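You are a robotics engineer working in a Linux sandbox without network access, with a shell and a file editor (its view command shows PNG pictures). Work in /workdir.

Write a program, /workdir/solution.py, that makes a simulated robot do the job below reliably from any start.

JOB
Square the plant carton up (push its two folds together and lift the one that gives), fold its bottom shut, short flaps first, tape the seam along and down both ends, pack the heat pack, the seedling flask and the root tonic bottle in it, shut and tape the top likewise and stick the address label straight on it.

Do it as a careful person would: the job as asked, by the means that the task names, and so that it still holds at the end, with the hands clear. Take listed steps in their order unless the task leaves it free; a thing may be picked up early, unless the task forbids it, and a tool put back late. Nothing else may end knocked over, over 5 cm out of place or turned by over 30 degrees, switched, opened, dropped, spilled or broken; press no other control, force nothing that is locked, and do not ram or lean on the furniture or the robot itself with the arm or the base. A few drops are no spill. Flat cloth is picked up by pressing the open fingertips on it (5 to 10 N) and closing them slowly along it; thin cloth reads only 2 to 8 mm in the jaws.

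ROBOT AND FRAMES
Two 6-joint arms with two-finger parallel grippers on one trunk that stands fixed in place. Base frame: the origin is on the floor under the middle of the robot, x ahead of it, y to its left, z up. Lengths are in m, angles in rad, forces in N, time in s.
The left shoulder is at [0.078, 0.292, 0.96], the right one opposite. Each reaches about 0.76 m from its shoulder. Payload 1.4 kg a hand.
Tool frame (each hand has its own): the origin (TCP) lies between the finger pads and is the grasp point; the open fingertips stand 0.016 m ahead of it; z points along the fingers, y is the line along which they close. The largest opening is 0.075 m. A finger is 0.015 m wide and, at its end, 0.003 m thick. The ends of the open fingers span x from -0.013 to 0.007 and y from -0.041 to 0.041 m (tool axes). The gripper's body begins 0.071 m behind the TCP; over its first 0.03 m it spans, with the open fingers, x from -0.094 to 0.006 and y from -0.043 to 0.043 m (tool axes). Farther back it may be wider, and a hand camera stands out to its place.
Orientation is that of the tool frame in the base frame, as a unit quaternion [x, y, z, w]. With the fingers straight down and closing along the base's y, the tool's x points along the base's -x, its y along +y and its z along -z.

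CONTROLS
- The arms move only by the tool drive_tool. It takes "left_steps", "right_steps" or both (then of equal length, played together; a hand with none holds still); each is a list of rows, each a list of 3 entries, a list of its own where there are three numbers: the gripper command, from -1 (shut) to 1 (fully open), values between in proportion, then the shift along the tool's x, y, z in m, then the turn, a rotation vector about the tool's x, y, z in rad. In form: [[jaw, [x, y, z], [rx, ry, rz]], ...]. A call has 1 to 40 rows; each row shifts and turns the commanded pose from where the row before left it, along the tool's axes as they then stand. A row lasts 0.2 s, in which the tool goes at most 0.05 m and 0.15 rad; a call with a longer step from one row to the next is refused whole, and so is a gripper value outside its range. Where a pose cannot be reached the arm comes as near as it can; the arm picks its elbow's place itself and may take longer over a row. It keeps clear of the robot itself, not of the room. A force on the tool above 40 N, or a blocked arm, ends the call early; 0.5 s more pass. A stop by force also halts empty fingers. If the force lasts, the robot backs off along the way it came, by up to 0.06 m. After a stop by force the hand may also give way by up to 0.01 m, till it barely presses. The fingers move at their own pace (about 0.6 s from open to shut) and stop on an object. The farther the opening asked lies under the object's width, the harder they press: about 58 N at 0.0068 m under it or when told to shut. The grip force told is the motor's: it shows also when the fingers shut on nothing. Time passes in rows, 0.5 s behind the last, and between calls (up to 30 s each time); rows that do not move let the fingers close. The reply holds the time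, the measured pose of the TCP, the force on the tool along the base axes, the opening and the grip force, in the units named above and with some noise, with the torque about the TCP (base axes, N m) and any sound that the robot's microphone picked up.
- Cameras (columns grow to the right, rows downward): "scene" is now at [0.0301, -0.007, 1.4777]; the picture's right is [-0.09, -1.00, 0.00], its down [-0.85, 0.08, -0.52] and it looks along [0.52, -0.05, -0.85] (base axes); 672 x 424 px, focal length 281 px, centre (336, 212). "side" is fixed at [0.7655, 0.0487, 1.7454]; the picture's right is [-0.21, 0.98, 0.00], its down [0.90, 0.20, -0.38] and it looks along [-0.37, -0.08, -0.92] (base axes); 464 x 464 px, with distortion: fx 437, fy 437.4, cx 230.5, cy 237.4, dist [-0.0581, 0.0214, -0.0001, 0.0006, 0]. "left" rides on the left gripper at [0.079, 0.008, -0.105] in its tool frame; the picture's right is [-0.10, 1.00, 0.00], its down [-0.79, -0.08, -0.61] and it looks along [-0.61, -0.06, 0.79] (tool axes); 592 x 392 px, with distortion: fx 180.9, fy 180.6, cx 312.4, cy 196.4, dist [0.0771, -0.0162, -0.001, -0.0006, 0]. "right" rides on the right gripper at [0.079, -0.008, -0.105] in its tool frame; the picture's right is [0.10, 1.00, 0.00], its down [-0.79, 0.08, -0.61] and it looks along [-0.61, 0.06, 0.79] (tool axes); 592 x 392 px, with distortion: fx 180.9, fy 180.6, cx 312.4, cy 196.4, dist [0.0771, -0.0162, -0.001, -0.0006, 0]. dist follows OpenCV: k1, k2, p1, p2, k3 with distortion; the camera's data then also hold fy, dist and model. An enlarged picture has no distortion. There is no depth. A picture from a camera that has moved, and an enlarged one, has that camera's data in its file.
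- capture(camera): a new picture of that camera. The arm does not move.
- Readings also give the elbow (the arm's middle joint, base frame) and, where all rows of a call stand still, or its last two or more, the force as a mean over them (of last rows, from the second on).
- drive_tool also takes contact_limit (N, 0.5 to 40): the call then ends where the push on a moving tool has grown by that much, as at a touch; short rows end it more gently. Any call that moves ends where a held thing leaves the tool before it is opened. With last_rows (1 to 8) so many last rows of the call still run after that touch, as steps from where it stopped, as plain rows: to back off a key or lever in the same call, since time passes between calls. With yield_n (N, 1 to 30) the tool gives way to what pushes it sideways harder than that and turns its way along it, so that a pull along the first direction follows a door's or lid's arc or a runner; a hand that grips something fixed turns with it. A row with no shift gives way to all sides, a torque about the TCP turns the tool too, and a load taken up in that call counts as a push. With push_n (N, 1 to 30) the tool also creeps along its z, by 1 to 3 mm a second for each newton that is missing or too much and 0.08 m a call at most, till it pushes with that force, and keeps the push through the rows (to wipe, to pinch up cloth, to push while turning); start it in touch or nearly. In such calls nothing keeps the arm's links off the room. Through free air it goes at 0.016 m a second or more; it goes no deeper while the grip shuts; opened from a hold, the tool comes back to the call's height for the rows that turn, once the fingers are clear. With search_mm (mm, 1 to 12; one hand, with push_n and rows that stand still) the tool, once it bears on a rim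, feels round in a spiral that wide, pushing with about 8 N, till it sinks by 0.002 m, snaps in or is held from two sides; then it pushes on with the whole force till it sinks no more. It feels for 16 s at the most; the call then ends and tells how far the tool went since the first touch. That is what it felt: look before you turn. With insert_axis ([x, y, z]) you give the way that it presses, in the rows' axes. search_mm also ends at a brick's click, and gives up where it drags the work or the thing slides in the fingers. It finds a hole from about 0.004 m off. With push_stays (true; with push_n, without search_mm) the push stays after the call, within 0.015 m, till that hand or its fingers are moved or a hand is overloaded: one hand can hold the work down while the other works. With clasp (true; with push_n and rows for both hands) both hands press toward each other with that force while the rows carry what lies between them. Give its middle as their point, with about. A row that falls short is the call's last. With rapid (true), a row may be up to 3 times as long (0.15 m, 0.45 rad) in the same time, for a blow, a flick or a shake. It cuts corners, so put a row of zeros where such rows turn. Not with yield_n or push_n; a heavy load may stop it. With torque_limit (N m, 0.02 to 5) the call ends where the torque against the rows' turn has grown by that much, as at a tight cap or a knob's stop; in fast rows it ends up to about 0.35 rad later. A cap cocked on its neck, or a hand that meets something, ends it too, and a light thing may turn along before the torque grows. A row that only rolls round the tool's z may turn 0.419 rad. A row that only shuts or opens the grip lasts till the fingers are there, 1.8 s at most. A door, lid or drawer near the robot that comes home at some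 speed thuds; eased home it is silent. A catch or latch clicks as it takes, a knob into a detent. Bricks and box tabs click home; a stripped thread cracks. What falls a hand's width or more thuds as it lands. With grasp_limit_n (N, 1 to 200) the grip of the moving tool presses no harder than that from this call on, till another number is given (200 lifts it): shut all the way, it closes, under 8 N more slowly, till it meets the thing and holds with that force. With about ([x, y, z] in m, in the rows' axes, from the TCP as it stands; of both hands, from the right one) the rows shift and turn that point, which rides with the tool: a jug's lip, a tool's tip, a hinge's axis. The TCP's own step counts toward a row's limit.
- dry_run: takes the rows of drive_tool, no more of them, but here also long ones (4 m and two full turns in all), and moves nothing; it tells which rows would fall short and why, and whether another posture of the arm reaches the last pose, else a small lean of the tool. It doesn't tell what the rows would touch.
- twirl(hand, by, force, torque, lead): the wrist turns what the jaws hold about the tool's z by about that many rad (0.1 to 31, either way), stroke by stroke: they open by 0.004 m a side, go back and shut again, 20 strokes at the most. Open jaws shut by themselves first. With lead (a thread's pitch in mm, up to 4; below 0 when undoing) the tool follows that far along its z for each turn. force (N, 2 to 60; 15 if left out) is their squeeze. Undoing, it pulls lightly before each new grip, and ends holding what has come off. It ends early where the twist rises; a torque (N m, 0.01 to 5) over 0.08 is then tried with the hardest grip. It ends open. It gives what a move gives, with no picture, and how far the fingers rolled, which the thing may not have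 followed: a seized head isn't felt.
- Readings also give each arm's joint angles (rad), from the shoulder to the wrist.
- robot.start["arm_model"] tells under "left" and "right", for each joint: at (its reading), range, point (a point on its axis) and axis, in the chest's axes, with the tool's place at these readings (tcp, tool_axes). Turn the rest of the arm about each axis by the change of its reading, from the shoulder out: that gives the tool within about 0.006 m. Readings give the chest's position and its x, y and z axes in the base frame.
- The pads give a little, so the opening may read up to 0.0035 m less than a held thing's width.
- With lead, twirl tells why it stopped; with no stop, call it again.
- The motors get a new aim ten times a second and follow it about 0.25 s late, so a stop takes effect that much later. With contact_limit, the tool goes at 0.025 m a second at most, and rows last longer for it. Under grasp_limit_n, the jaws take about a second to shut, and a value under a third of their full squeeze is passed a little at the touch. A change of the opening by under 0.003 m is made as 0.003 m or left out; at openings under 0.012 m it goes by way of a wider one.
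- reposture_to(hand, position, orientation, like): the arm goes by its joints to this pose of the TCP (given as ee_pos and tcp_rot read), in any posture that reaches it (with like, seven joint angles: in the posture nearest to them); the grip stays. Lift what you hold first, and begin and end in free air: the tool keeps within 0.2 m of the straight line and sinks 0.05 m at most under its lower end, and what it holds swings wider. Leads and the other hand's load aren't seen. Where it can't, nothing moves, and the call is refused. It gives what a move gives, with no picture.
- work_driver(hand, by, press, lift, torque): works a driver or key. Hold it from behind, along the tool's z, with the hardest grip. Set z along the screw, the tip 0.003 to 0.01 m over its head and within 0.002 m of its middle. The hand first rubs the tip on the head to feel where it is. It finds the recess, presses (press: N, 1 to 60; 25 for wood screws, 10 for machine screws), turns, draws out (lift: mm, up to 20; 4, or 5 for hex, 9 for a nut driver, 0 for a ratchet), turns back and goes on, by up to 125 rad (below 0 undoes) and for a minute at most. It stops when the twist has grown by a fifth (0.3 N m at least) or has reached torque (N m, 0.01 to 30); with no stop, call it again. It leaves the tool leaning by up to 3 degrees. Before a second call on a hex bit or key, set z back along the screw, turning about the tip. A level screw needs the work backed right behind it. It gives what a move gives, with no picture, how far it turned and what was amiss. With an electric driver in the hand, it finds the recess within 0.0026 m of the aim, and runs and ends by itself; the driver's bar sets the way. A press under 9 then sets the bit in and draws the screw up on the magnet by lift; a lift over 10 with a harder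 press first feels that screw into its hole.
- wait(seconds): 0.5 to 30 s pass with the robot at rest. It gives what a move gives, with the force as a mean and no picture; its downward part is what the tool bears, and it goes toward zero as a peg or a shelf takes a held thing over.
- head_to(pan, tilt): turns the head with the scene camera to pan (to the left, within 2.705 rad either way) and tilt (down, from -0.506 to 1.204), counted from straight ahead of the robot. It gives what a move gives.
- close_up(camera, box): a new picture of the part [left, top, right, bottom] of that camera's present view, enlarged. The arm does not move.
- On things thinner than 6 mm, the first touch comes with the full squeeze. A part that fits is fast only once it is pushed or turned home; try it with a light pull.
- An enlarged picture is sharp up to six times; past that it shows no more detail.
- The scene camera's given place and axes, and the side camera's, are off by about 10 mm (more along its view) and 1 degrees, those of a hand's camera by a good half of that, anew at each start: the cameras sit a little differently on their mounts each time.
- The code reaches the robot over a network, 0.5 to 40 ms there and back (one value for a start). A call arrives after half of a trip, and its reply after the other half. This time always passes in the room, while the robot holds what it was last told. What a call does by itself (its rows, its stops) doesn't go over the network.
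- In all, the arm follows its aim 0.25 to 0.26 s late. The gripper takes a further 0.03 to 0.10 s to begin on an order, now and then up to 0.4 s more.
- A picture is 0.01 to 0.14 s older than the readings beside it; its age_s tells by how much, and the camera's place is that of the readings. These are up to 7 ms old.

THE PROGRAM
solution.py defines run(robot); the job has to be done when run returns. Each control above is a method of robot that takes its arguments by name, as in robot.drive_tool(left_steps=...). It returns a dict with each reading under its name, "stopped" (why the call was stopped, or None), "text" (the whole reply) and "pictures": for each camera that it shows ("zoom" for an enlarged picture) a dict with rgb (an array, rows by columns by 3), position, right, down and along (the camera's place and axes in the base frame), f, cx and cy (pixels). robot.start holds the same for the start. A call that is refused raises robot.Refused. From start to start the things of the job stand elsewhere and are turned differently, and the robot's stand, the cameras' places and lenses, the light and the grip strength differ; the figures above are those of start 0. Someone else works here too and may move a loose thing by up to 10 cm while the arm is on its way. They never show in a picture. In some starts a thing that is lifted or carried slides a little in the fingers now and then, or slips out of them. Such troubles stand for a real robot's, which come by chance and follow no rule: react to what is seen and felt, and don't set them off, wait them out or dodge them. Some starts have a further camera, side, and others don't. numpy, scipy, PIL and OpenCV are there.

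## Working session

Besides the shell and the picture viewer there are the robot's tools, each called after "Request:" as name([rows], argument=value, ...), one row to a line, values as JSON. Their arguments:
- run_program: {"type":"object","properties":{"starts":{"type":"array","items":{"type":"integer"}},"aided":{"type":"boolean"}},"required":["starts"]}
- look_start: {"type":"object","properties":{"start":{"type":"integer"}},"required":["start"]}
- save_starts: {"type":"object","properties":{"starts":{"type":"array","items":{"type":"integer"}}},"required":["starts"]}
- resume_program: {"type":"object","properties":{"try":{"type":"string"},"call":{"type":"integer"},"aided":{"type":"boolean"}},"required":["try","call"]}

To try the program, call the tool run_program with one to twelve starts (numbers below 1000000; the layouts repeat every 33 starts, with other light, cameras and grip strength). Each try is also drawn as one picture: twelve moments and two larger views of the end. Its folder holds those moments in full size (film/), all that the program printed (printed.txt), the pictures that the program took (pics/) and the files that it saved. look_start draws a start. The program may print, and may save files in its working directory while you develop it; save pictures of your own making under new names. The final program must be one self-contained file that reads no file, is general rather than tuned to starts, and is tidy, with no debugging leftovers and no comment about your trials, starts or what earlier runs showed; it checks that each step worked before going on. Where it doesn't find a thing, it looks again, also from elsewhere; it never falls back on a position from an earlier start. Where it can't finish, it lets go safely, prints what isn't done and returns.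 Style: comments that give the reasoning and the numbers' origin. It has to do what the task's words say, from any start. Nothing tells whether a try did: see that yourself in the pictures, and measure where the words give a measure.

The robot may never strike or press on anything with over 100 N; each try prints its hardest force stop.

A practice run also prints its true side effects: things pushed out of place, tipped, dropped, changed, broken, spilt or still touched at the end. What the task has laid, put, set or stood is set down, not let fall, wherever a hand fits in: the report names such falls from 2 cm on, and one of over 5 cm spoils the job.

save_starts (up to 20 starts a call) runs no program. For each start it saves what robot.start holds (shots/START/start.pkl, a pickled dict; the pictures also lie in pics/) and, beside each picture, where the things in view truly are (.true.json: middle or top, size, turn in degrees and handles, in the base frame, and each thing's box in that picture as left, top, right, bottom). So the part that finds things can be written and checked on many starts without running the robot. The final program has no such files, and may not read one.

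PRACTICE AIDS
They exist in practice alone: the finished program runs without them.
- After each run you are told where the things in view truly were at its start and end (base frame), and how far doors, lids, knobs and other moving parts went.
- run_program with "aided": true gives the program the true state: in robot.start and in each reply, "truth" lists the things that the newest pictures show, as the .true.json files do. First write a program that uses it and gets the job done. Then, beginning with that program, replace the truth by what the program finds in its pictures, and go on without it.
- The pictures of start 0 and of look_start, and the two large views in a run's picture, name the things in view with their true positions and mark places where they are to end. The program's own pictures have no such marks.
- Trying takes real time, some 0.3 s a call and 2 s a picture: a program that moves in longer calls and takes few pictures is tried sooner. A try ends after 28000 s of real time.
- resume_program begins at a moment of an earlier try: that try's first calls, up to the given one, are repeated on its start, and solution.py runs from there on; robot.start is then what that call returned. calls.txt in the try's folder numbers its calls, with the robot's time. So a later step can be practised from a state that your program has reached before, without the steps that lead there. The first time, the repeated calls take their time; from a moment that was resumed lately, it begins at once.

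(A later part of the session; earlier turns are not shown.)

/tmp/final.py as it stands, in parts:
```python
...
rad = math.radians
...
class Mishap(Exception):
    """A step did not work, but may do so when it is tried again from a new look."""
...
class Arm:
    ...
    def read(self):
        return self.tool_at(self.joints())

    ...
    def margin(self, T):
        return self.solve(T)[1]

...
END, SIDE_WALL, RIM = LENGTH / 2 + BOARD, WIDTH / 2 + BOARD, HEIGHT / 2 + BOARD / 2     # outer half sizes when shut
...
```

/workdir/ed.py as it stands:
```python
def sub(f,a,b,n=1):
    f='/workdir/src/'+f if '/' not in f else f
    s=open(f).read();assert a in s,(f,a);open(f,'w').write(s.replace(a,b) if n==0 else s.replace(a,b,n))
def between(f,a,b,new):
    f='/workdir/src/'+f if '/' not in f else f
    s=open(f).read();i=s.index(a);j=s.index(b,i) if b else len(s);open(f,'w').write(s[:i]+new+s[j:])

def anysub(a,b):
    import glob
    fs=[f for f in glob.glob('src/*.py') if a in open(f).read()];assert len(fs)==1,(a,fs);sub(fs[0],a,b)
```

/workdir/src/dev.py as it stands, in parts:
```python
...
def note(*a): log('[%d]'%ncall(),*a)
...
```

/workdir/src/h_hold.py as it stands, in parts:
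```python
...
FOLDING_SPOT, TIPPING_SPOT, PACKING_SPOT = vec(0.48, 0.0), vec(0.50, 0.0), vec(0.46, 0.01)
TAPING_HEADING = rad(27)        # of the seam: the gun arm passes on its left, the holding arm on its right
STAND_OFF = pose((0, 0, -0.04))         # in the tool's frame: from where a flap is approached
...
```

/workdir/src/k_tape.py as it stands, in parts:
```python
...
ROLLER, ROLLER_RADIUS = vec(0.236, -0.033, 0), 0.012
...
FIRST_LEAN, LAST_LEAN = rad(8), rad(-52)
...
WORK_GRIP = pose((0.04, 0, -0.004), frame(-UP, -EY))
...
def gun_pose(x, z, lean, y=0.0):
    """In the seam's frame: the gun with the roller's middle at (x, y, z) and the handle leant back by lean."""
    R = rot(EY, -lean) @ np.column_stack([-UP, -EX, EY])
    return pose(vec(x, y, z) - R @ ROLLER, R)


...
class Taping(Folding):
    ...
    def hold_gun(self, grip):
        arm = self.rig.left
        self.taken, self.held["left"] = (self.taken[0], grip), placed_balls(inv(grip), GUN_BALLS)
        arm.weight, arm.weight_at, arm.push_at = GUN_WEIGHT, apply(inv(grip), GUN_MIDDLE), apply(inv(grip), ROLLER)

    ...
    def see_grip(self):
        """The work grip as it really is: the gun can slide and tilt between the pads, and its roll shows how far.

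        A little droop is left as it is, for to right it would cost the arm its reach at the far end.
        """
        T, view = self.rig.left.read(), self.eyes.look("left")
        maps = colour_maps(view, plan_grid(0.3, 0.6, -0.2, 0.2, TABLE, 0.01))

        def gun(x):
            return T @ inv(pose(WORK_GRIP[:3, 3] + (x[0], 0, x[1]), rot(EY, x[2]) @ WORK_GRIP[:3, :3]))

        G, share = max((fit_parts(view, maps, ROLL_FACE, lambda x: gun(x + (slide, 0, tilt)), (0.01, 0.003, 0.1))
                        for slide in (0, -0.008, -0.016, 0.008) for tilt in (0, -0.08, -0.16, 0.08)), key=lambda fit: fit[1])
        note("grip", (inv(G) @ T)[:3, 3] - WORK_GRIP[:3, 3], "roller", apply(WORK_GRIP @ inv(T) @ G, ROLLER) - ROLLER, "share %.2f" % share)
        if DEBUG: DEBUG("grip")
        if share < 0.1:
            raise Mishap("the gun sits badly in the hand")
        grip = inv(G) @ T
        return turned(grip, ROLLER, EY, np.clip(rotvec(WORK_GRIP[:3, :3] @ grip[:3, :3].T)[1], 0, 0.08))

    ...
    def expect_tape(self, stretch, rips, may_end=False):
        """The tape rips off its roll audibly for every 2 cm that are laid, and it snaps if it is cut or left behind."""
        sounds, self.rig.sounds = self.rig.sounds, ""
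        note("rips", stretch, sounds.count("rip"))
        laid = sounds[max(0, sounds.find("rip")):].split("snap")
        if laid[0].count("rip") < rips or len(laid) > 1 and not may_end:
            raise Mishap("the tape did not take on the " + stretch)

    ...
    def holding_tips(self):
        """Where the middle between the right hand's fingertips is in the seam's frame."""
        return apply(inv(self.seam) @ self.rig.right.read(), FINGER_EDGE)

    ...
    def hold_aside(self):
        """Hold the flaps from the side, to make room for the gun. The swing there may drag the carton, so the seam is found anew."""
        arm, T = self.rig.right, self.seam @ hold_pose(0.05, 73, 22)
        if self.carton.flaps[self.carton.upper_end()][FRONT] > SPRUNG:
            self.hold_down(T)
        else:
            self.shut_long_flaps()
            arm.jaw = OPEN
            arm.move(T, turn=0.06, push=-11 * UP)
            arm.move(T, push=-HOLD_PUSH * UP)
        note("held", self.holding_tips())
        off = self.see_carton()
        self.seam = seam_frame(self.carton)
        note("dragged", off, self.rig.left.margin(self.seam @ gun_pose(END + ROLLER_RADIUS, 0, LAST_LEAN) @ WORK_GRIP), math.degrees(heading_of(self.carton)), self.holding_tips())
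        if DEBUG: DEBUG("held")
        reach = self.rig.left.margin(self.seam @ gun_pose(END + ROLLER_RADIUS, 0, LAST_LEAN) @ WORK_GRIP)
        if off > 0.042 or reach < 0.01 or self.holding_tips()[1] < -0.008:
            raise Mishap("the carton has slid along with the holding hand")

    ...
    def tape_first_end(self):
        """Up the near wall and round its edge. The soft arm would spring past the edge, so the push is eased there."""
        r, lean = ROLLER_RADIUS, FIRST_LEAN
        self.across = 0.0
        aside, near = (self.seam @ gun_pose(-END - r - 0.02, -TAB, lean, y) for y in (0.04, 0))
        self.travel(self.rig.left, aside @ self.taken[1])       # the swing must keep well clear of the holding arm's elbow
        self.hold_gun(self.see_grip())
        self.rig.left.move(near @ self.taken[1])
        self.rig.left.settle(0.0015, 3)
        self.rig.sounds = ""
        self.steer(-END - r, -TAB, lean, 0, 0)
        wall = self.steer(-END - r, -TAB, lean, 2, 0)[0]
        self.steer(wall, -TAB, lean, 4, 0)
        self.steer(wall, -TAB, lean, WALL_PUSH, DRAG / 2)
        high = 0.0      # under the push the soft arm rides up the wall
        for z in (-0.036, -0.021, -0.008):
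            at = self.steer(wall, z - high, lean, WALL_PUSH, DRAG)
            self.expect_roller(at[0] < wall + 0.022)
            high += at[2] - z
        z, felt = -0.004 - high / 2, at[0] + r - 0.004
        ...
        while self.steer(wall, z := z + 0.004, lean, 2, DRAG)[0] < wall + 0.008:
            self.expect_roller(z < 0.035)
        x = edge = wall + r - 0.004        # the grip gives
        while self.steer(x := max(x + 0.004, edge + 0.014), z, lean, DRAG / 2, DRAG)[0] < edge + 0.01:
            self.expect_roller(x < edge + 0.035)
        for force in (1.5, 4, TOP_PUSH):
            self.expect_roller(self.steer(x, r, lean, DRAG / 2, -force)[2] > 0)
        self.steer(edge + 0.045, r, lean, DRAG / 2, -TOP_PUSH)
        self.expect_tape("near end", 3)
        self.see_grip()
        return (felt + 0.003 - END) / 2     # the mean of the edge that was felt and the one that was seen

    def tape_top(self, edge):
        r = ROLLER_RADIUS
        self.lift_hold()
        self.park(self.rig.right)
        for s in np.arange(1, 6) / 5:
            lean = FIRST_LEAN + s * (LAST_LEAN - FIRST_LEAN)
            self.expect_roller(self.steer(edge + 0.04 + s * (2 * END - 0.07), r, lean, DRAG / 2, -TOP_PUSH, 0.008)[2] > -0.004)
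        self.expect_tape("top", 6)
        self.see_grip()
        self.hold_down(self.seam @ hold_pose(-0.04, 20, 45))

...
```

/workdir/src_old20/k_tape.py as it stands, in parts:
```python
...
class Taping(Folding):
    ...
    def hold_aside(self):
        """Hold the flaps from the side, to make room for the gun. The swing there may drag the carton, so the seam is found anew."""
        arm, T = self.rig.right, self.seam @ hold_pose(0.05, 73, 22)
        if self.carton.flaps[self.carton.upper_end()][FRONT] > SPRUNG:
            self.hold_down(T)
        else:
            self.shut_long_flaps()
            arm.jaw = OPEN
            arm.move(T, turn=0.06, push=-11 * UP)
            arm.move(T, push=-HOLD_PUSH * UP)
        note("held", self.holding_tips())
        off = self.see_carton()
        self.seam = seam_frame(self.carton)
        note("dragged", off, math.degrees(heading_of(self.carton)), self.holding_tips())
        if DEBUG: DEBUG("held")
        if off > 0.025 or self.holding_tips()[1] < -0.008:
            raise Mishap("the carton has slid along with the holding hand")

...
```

```bash
cd /workdir && python3 - <<'E'
exec(open('ed.py').read())
sub('k_tape.py','''        reach = self.rig.left.margin(self.seam @ gun_pose(END + ROLLER_RADIUS, 0, LAST_LEAN) @ WORK_GRIP)
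        if off > 0.042 or reach < 0.01 or self.holding_tips()[1] < -0.008:
''','''        if off > 0.042 or self.holding_tips()[1] < -0.008:
''')
sub('k_tape.py','''        note("dragged", off, self.rig.left.margin(self.seam @ gun_pose(END + ROLLER_RADIUS, 0, LAST_LEAN) @ WORK_GRIP), math''','''        note("dragged", off, math''')
sub('k_tape.py','''        self.hold_gun(self.see_grip())
''','''        self.hold_gun(self.see_grip())
        reach = self.rig.left.margin(self.seam @ gun_pose(END + r, -0.02, LAST_LEAN) @ self.taken[1])
        note("reach", reach)
        if reach < 0:
            raise Mishap("the gun would not reach the far end")
''')
sub('k_tape.py','[1], 0, 0.08))','[1], 0, 0.11))')
sub('k_tape.py','''        self.expect_tape("near end", 3)
        self.see_grip()
''','''        self.expect_tape("near end", 3)
''')
sub('k_tape.py','''        self.expect_tape("top", 6)
        self.see_grip()
''','''        self.expect_tape("top", 6)
''')
sub('h_hold.py','TAPING_HEADING = rad(27) ','TAPING_HEADING = rad(28.5)')
E
sed -n 8p src/h_hold.py; cat final; ./final /tmp/final.py | tail -20; sed -n 1,30p /tmp/final.py
```

```text
TAPING_HEADING = rad(28.5)       # of the seam: the gun arm passes on its left, the holding arm on its right
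#!/usr/bin/env python3
# builds the final single file: ./final [out]   (default solution.py)
import sys,glob,ast,os,re
os.chdir('/workdir')
head=open('src/head.txt').read() if os.path.exists('src/head.txt') else ''
s=head+''.join(open(f).read() for f in sorted(glob.glob('src/[a-z]_*.py')))
tree=ast.parse(s);drop=set()
for n in ast.walk(tree):
    if isinstance(n,ast.Expr) and isinstance(n.value,ast.Call) and getattr(n.value.func,'id','')=='note' \
       or isinstance(n,ast.If) and getattr(n.test,'id','')=='DEBUG' \
       or isinstance(n,ast.Assign) and getattr(n.targets[0],'id','')=='DEBUG':
        drop|=set(range(n.lineno,n.end_lineno+1))
s=''.join(l for i,l in enumerate(s.splitlines(True),1) if i not in drop)
s=re.sub(r'\n{4,}','\n\n\n',s)
tree=ast.parse(s)
assert not re.search(r'\bnote\(|DEBUG',s)
# unused names
loads={n.id for n in ast.walk(tree) if isinstance(n,ast.Name) and isinstance(n.ctx,ast.Load)}|{n.attr for n in ast.walk(tree) if isinstance(n,ast.Attribute) and isinstance(n.ctx,ast.Load)}
for n in ast.walk(tree):
    if isinstance(n,(ast.FunctionDef,ast.ClassDef)) and n.name not in loads and not n.name.startswith('__') and n.name!='run': print('unused def',n.name,n.lineno)
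    if isinstance(n,ast.Attribute) and isinstance(n.ctx,ast.Store) and n.attr not in loads: print('unused attr',n.attr,n.lineno)
    if isinstance(n,ast.FunctionDef):
        L={m.id for m in ast.walk(n) if isinstance(m,ast.Name) and isinstance(m.ctx,ast.Load)}
        for m in ast.walk(n):
            if isinstance(m,ast.Name) and isinstance(m.ctx,ast.Store) and m.id not in L and m.id!='_': print('unused local',n.name,m.id,m.lineno)
        for a in n.args.args:
            if a.arg not in L and a.arg not in('self','_'): print('unused arg',n.name,a.arg,n.lineno)
for n in tree.body:
    if isinstance(n,ast.Assign):
        for m in ast.walk(n):
            if isinstance(m,ast.Name) and isinstance(m.ctx,ast.Store) and m.id not in loads: print('unused const',m.id,m.lineno)
    if isinstance(n,(ast.Import,ast.ImportFrom)):
        for a in n.names:
            if (a.asname or a.name) not in loads: print('unused import',a.name)
import builtins
stores={n.id for n in ast.walk(tree) if isinstance(n,ast.Name) and isinstance(n.ctx,ast.Store)}|{n.name for n in ast.walk(tree) if isinstance(n,(ast.FunctionDef,ast.ClassDef,ast.ExceptHandler))}|{n.arg for n in ast.walk(tree) if isinstance(n,ast.arg)}|{a.asname or a.name for n in ast.walk(tree) if isinstance(n,(ast.Import,ast.ImportFrom)) for a in n.names}
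for n in ast.walk(tree):
    if isinstance(n,ast.Name) and n.id not in stores and not hasattr(builtins,n.id): print('UNDEFINED',n.id,n.lineno)
out=sys.argv[1] if len(sys.argv)>1 else 'solution.py'
open(out,'w').write(s);print(out,s.count('\n'),'lines; longest',max(map(len,s.splitlines())))
/tmp/final.py 3056 lines; longest 150
import copy
import math
import re
from functools import partial
from itertools import product

import numpy as np
import cv2
from scipy.spatial.transform import Rotation

# ------------------------------------------------------------------ geometry

UP = np.array([0.0, 0.0, 1.0])
EX = np.array([1.0, 0.0, 0.0])
EY = np.array([0.0, 1.0, 0.0])
rad = math.radians


def vec(*a):
    return np.array(a, float)


def unit(v):
    v = np.asarray(v, float)
    return v / np.linalg.norm(v)


def rot(axis, angle):
    return cv2.Rodrigues(unit(axis) * angle)[0]
```

```bash
cd /workdir && ls && wc -l src/*
```

```text
__pycache__
dg
ed.py
exp
final
last
layouts.pkl
lg
lv
lying.pkl
md
mj
mk
mockparts.py
mockrun
mont
pics
rc
runs
shots
solution.py
src
src_old10
src_old11
src_old12
src_old13
src_old14
src_old15
src_old16
src_old17
src_old18
src_old19
src_old20
src_old8
src_old9
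start0
tg
tl
tools.py
   135 src/a_kin.py
   282 src/b_rig.py
   202 src/c_see.py
   101 src/d_room.py
   121 src/dev.py
   173 src/e_cal.py
   165 src/f_carton.py
   160 src/f_things.py
   124 src/g_job.py
   153 src/g_look.py
   232 src/h_hold.py
   112 src/h_i_turn.py
   263 src/h_square.py
   132 src/j_fold.py
   323 src/k_tape.py
   257 src/l_pack.py
   147 src/m_label.py
   149 src/x_job.py
    13 src/z_run.py
  3244 total
```

```bash
cd /workdir && cp -r src src_old21 && cat src/x_job.py src/z_run.py && cat final
```

```text
# ------------------------------------------------------------- the whole job

class Job(Labelling):
    def __init__(self, robot):
        self.rig = Rig(robot)
        self.eyes = Eyes(self.rig)
        Room.__init__(self, self.rig)
        self.gun_home, self.lost, self.free_up_to, self.taped, self.label_is_down = None, None, math.inf, set(), False

    def prepare(self):
        rig = self.rig
        rig.call("head_to", pan=0.1, tilt=1.0)
        rig.play({arm: arm.arc(PARK[arm.hand]) for arm in rig.arms})
        if not any(calibrate(rig, self.eyes) for _ in range(3)):
            raise Mishap("the cameras cannot be matched to the flat carton")
        self.set_carton(lying(flat_pose(*see_flat(self.eyes)[0]), FLAT_ANGLE))
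        self.set_table(*find_table(self.eyes.look()))
        for name in PARTS:
            self.search(name)

    def draw_back(self, arm):
        """Take the push off, let go of the carton, rise clear of it and draw away from the other arm."""
        arm.restart()
        if arm.load not in (None, "label") and self.has_lost(arm):
            self.lost = (arm.load, arm.aim @ inv(self.taken[1]))
            self.laid(arm, self.lost[1])
        if apart(arm.aim, PARK[arm.hand])[0] < 0.03:
            return
        arm.move(arm.aim)
        if arm.load is None:
            arm.grip(max(arm.jaw, jaw_for(arm.opening() + 0.012)))
            arm.move(lean_in(arm, arm.aim @ pose((0, 0, -0.035))), step=0.012)
        for _ in range(10):
            is_clear = clearance(self.balls(arm), self.things.values()) > 0.02
            if is_clear and balls_gap(self.balls(arm), self.beside(arm)) > 0.07:
                break
            arm.move(lean_in(arm, shifted(arm.aim, 0.025 * (SIDE[arm.hand] * EY if is_clear else UP))))

    def let_go(self):
        """Draw the hands back and put down what the left one holds."""
        for arm in self.rig.arms:
            self.draw_back(arm)
        self.park(self.rig.right)
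        if self.rig.left.load:
            self.rig.left.confirm_told()
        if self.rig.left.load == "gun":
            self.lay_gun(*self.taken)
        elif self.rig.left.load:
            self.set_down(self.rig.left.load, *self.taken, 0.06)

    def recover(self):
        self.let_go()
        self.doubt_flaps()
        is_tube = abs(self.carton.T[2, 2]) < 0.5 and not self.taped
        self.look_round(shear=is_tube and self.carton.angle > rad(10))
        if self.lost:
            self.find_lost(*self.lost)
            self.lost = None

    def do(self, step, has_worked):
        """Every step starts from what is seen, so after a mishap it can simply be begun again."""
        mishap = None
        for _ in range(7):
            try:
                if mishap:
                    self.recover()
                if not has_worked():
                    step()
                    self.look_round()
                if has_worked():
                    return
                raise Mishap("it did not work")
            except (Mishap, self.rig.robot.Refused) as error:
                mishap = error
                note("MISHAP", str(error)[:150])
                if DEBUG: DEBUG("mishap")
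        raise mishap

    def give_up(self):
        """Leave the place as tidy as may be, with the hands clear."""
        try:
            self.let_go()
            if self.gun_home is not None and not self.gun_is_home():
                self.carry_gun(self.gun_home)
            self.park()
        except (Mishap, self.rig.robot.Refused) as error:
            print("Could not tidy up, as %s." % error)

    def gun_is_ready(self):
        G = self.places["gun"]
        return G[1, 3] > self.bench_edge and self.rig.left.margin(G @ WORK_GRIP) > 0.02

    def gun_is_home(self):
        d, a = apart(self.places["gun"], self.gun_home)
        return d < 0.025 and a < rad(12)

    def make_room(self):
        flat = self.carton.as_flat()
        y = self.flat_goal(vec(*flat[:2, 3], yaw_of(flat)))[1]
        note("room", y, self.bench_edge - y)
        self.free_up_to = min(y + FLAT_HALF[1] + 0.125, self.bench_edge - 0.16)
        if not self.clear_table(self.free_up_to):
            self.lay_flat_carton()
            if not self.clear_table(self.free_up_to):
                raise Mishap("an item cannot be reached")

    def stand_bottom_up(self):
        if self.carton.angle < rad(80):
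            self.square_up()
        self.turn_carton(0, FOLDING_SPOT)

    def tip_on_end(self):
        self.bring_carton(FOLDING_SPOT, 0.0, 0.03, rad(7))
        self.turn_carton(1, TIPPING_SPOT)

    def tape(self):
        if not self.gun_is_ready():
            self.carry_gun(self.crosswise())
        self.bring_carton(self.taping_spot(), TAPING_HEADING, 0.014, rad(4))
        self.take_gun(WORK_GRIP)
        self.raise_gun()
        self.tape_seam()
        self.lay_gun(*self.taken)

    def closing(self, end, name):
        def folded(flap):
            return self.carton.flaps[end][flap] > rad(40)

        return [("fold the %s's short flaps in" % name, self.fold_short_flaps, lambda: folded(RIGHT)),
                ("crease the %s's far flap" % name, self.crease_far_flap, lambda: folded(FRONT) or folded(BACK)),
                ("crease the %s's near flap" % name, self.crease_near_flap, lambda: folded(FRONT) and folded(BACK)),
                ("shut and tape the " + name, self.tape, lambda: end in self.taped)]

    def steps(self):
        """What is to be done, how, and the test that it has worked."""
        return [("lay the tape gun ready", lambda: self.carry_gun(self.crosswise()), self.gun_is_ready),
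                ("make room", self.make_room, lambda: not self.in_the_way(self.free_up_to)),
                ("square the carton up", self.square_up, lambda: self.carton.angle > rad(86)),
                ("stand it bottom up", self.stand_bottom_up, lambda: self.carton.T[2, 2] < -0.9),
                *self.closing(BOTTOM, "bottom"),
                ("tip it on end", self.tip_on_end, lambda: self.carton.T[2, 2] > -0.5),
                ("stand it upright", lambda: self.right_carton(self.spot(PACKING_SPOT), PACKING_HEADING), lambda: self.carton.T[2, 2] > 0.9),
                *(("pack the " + name, partial(self.pack, name), lambda name=name: name not in self.places) for name in PACKING),
                *self.closing(TOP, "top"),
                ("put the tape gun back", lambda: self.carry_gun(self.gun_home), self.gun_is_home),
                ("stick the label on", self.stick_label, lambda: self.label_on_carton() is not None),
                ("press it down", self.press_label, lambda: self.label_is_down)]


def run(robot):
    job = Job(robot)
    steps = job.steps()
    try:
        job.prepare()
        while steps:
            job.do(*steps[0][1:])
            del steps[0]
    except Exception as error:      # whatever went wrong, the hands must not stay where they are
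        print("Stopped, as %s. Not done: %s." % (error, "; ".join(name for name, _, _ in steps)))
        job.give_up()
#!/usr/bin/env python3
# builds the final single file: ./final [out]   (default solution.py)
import sys,glob,ast,os,re
os.chdir('/workdir')
head=open('src/head.txt').read() if os.path.exists('src/head.txt') else ''
s=head+''.join(open(f).read() for f in sorted(glob.glob('src/[a-z]_*.py')))
tree=ast.parse(s);drop=set()
for n in ast.walk(tree):
    if isinstance(n,ast.Expr) and isinstance(n.value,ast.Call) and getattr(n.value.func,'id','')=='note' \
       or isinstance(n,ast.If) and getattr(n.test,'id','')=='DEBUG' \
       or isinstance(n,ast.Assign) and getattr(n.targets[0],'id','')=='DEBUG':
        drop|=set(range(n.lineno,n.end_lineno+1))
s=''.join(l for i,l in enumerate(s.splitlines(True),1) if i not in drop)
s=re.sub(r'\n{4,}','\n\n\n',s)
tree=ast.parse(s)
assert not re.search(r'\bnote\(|DEBUG',s)
# unused names
loads={n.id for n in ast.walk(tree) if isinstance(n,ast.Name) and isinstance(n.ctx,ast.Load)}|{n.attr for n in ast.walk(tree) if isinstance(n,ast.Attribute) and isinstance(n.ctx,ast.Load)}
for n in ast.walk(tree):
    if isinstance(n,(ast.FunctionDef,ast.ClassDef)) and n.name not in loads and not n.name.startswith('__') and n.name!='run': print('unused def',n.name,n.lineno)
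    if isinstance(n,ast.Attribute) and isinstance(n.ctx,ast.Store) and n.attr not in loads: print('unused attr',n.attr,n.lineno)
    if isinstance(n,ast.FunctionDef):
        L={m.id for m in ast.walk(n) if isinstance(m,ast.Name) and isinstance(m.ctx,ast.Load)}
        for m in ast.walk(n):
            if isinstance(m,ast.Name) and isinstance(m.ctx,ast.Store) and m.id not in L and m.id!='_': print('unused local',n.name,m.id,m.lineno)
        for a in n.args.args:
            if a.arg not in L and a.arg not in('self','_'): print('unused arg',n.name,a.arg,n.lineno)
for n in tree.body:
    if isinstance(n,ast.Assign):
        for m in ast.walk(n):
            if isinstance(m,ast.Name) and isinstance(m.ctx,ast.Store) and m.id not in loads: print('unused const',m.id,m.lineno)
    if isinstance(n,(ast.Import,ast.ImportFrom)):
        for a in n.names:
            if (a.asname or a.name) not in loads: print('unused import',a.name)
import builtins
stores={n.id for n in ast.walk(tree) if isinstance(n,ast.Name) and isinstance(n.ctx,ast.Store)}|{n.name for n in ast.walk(tree) if isinstance(n,(ast.FunctionDef,ast.ClassDef,ast.ExceptHandler))}|{n.arg for n in ast.walk(tree) if isinstance(n,ast.arg)}|{a.asname or a.name for n in ast.walk(tree) if isinstance(n,(ast.Import,ast.ImportFrom)) for a in n.names}
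for n in ast.walk(tree):
    if isinstance(n,ast.Name) and n.id not in stores and not hasattr(builtins,n.id): print('UNDEFINED',n.id,n.lineno)
out=sys.argv[1] if len(sys.argv)>1 else 'solution.py'
open(out,'w').write(s);print(out,s.count('\n'),'lines; longest',max(map(len,s.splitlines())))
```

```bash
cd /workdir && ./mk exp/all.py && cat exp/all.py && cat dg
```

```text
def main(w):
    global DEBUG
    DEBUG=lambda tag: (snap(w.rig,tag,(0.46,0.15,0.8),0.3,('scene',)),tt(w)) if tag=='mishap' else tgun(w) if tag=='grip' else tt(w) if tag in('hooked','pinned','bent') else (snap(w.rig,tag,w.rig.left.aim[:3,3],0.1,('scene',)),tt(w)) if tag in('nudge','nudged') else (snap(w.rig,tag,w.rig.right.aim[:3,3],0.1,('scene','right')),tt(w)) if tag=='hover' else None
    if not hasattr(w,'next'):
        w.prepare();w.next=0;tt(w);ckpt(w,'0')
    steps=w.steps()
    while w.next<min(len(steps),LAST):
        log('=====',w.next,steps[w.next][0],'cpu %.0f'%_time.process_time())
        try: w.do(*steps[w.next][1:]);w.next+=1
        finally: snap(w.rig,'step%d'%w.next,(0.46,0.12,0.8),0.27,('scene',));tt(w)
        ckpt(w,str(w.next))
def tgun(w):
    if not aided(w): return
    t=truth(w.rig).get('green tape gun')
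    log('   G',t and {k:t[k] for k in t if k in('centre','handles','yaw','tilt')},'tool',w.rig.left.read()[:3,3])
LAST=99
#!/bin/bash
# ./dg RUN : digest of mishaps per start
for d in /workdir/runs/$(printf %03d $1)_start${2:-*}; do
echo -n "$(basename $d | cut -d_ -f2): "
grep -E "=====|MISHAP|Failed|Error|!!" $d/log.txt | grep -v "raise" | awk '/=====/{s=$2;next} {sub(/<run_path>\./,""); gsub(/stopped in /,""); gsub(/  +/," "); x=substr($0,1,70); y=x; gsub(/\[[0-9]+\]|call [0-9]+/,"",y); if(y==last){n++; printf "+"} else {if(s!=ls) printf "\n   S%s ",s; else printf " | "; printf "%s",x}; last=y; ls=s}' | cut -c1-${3:-420}
echo; done
```

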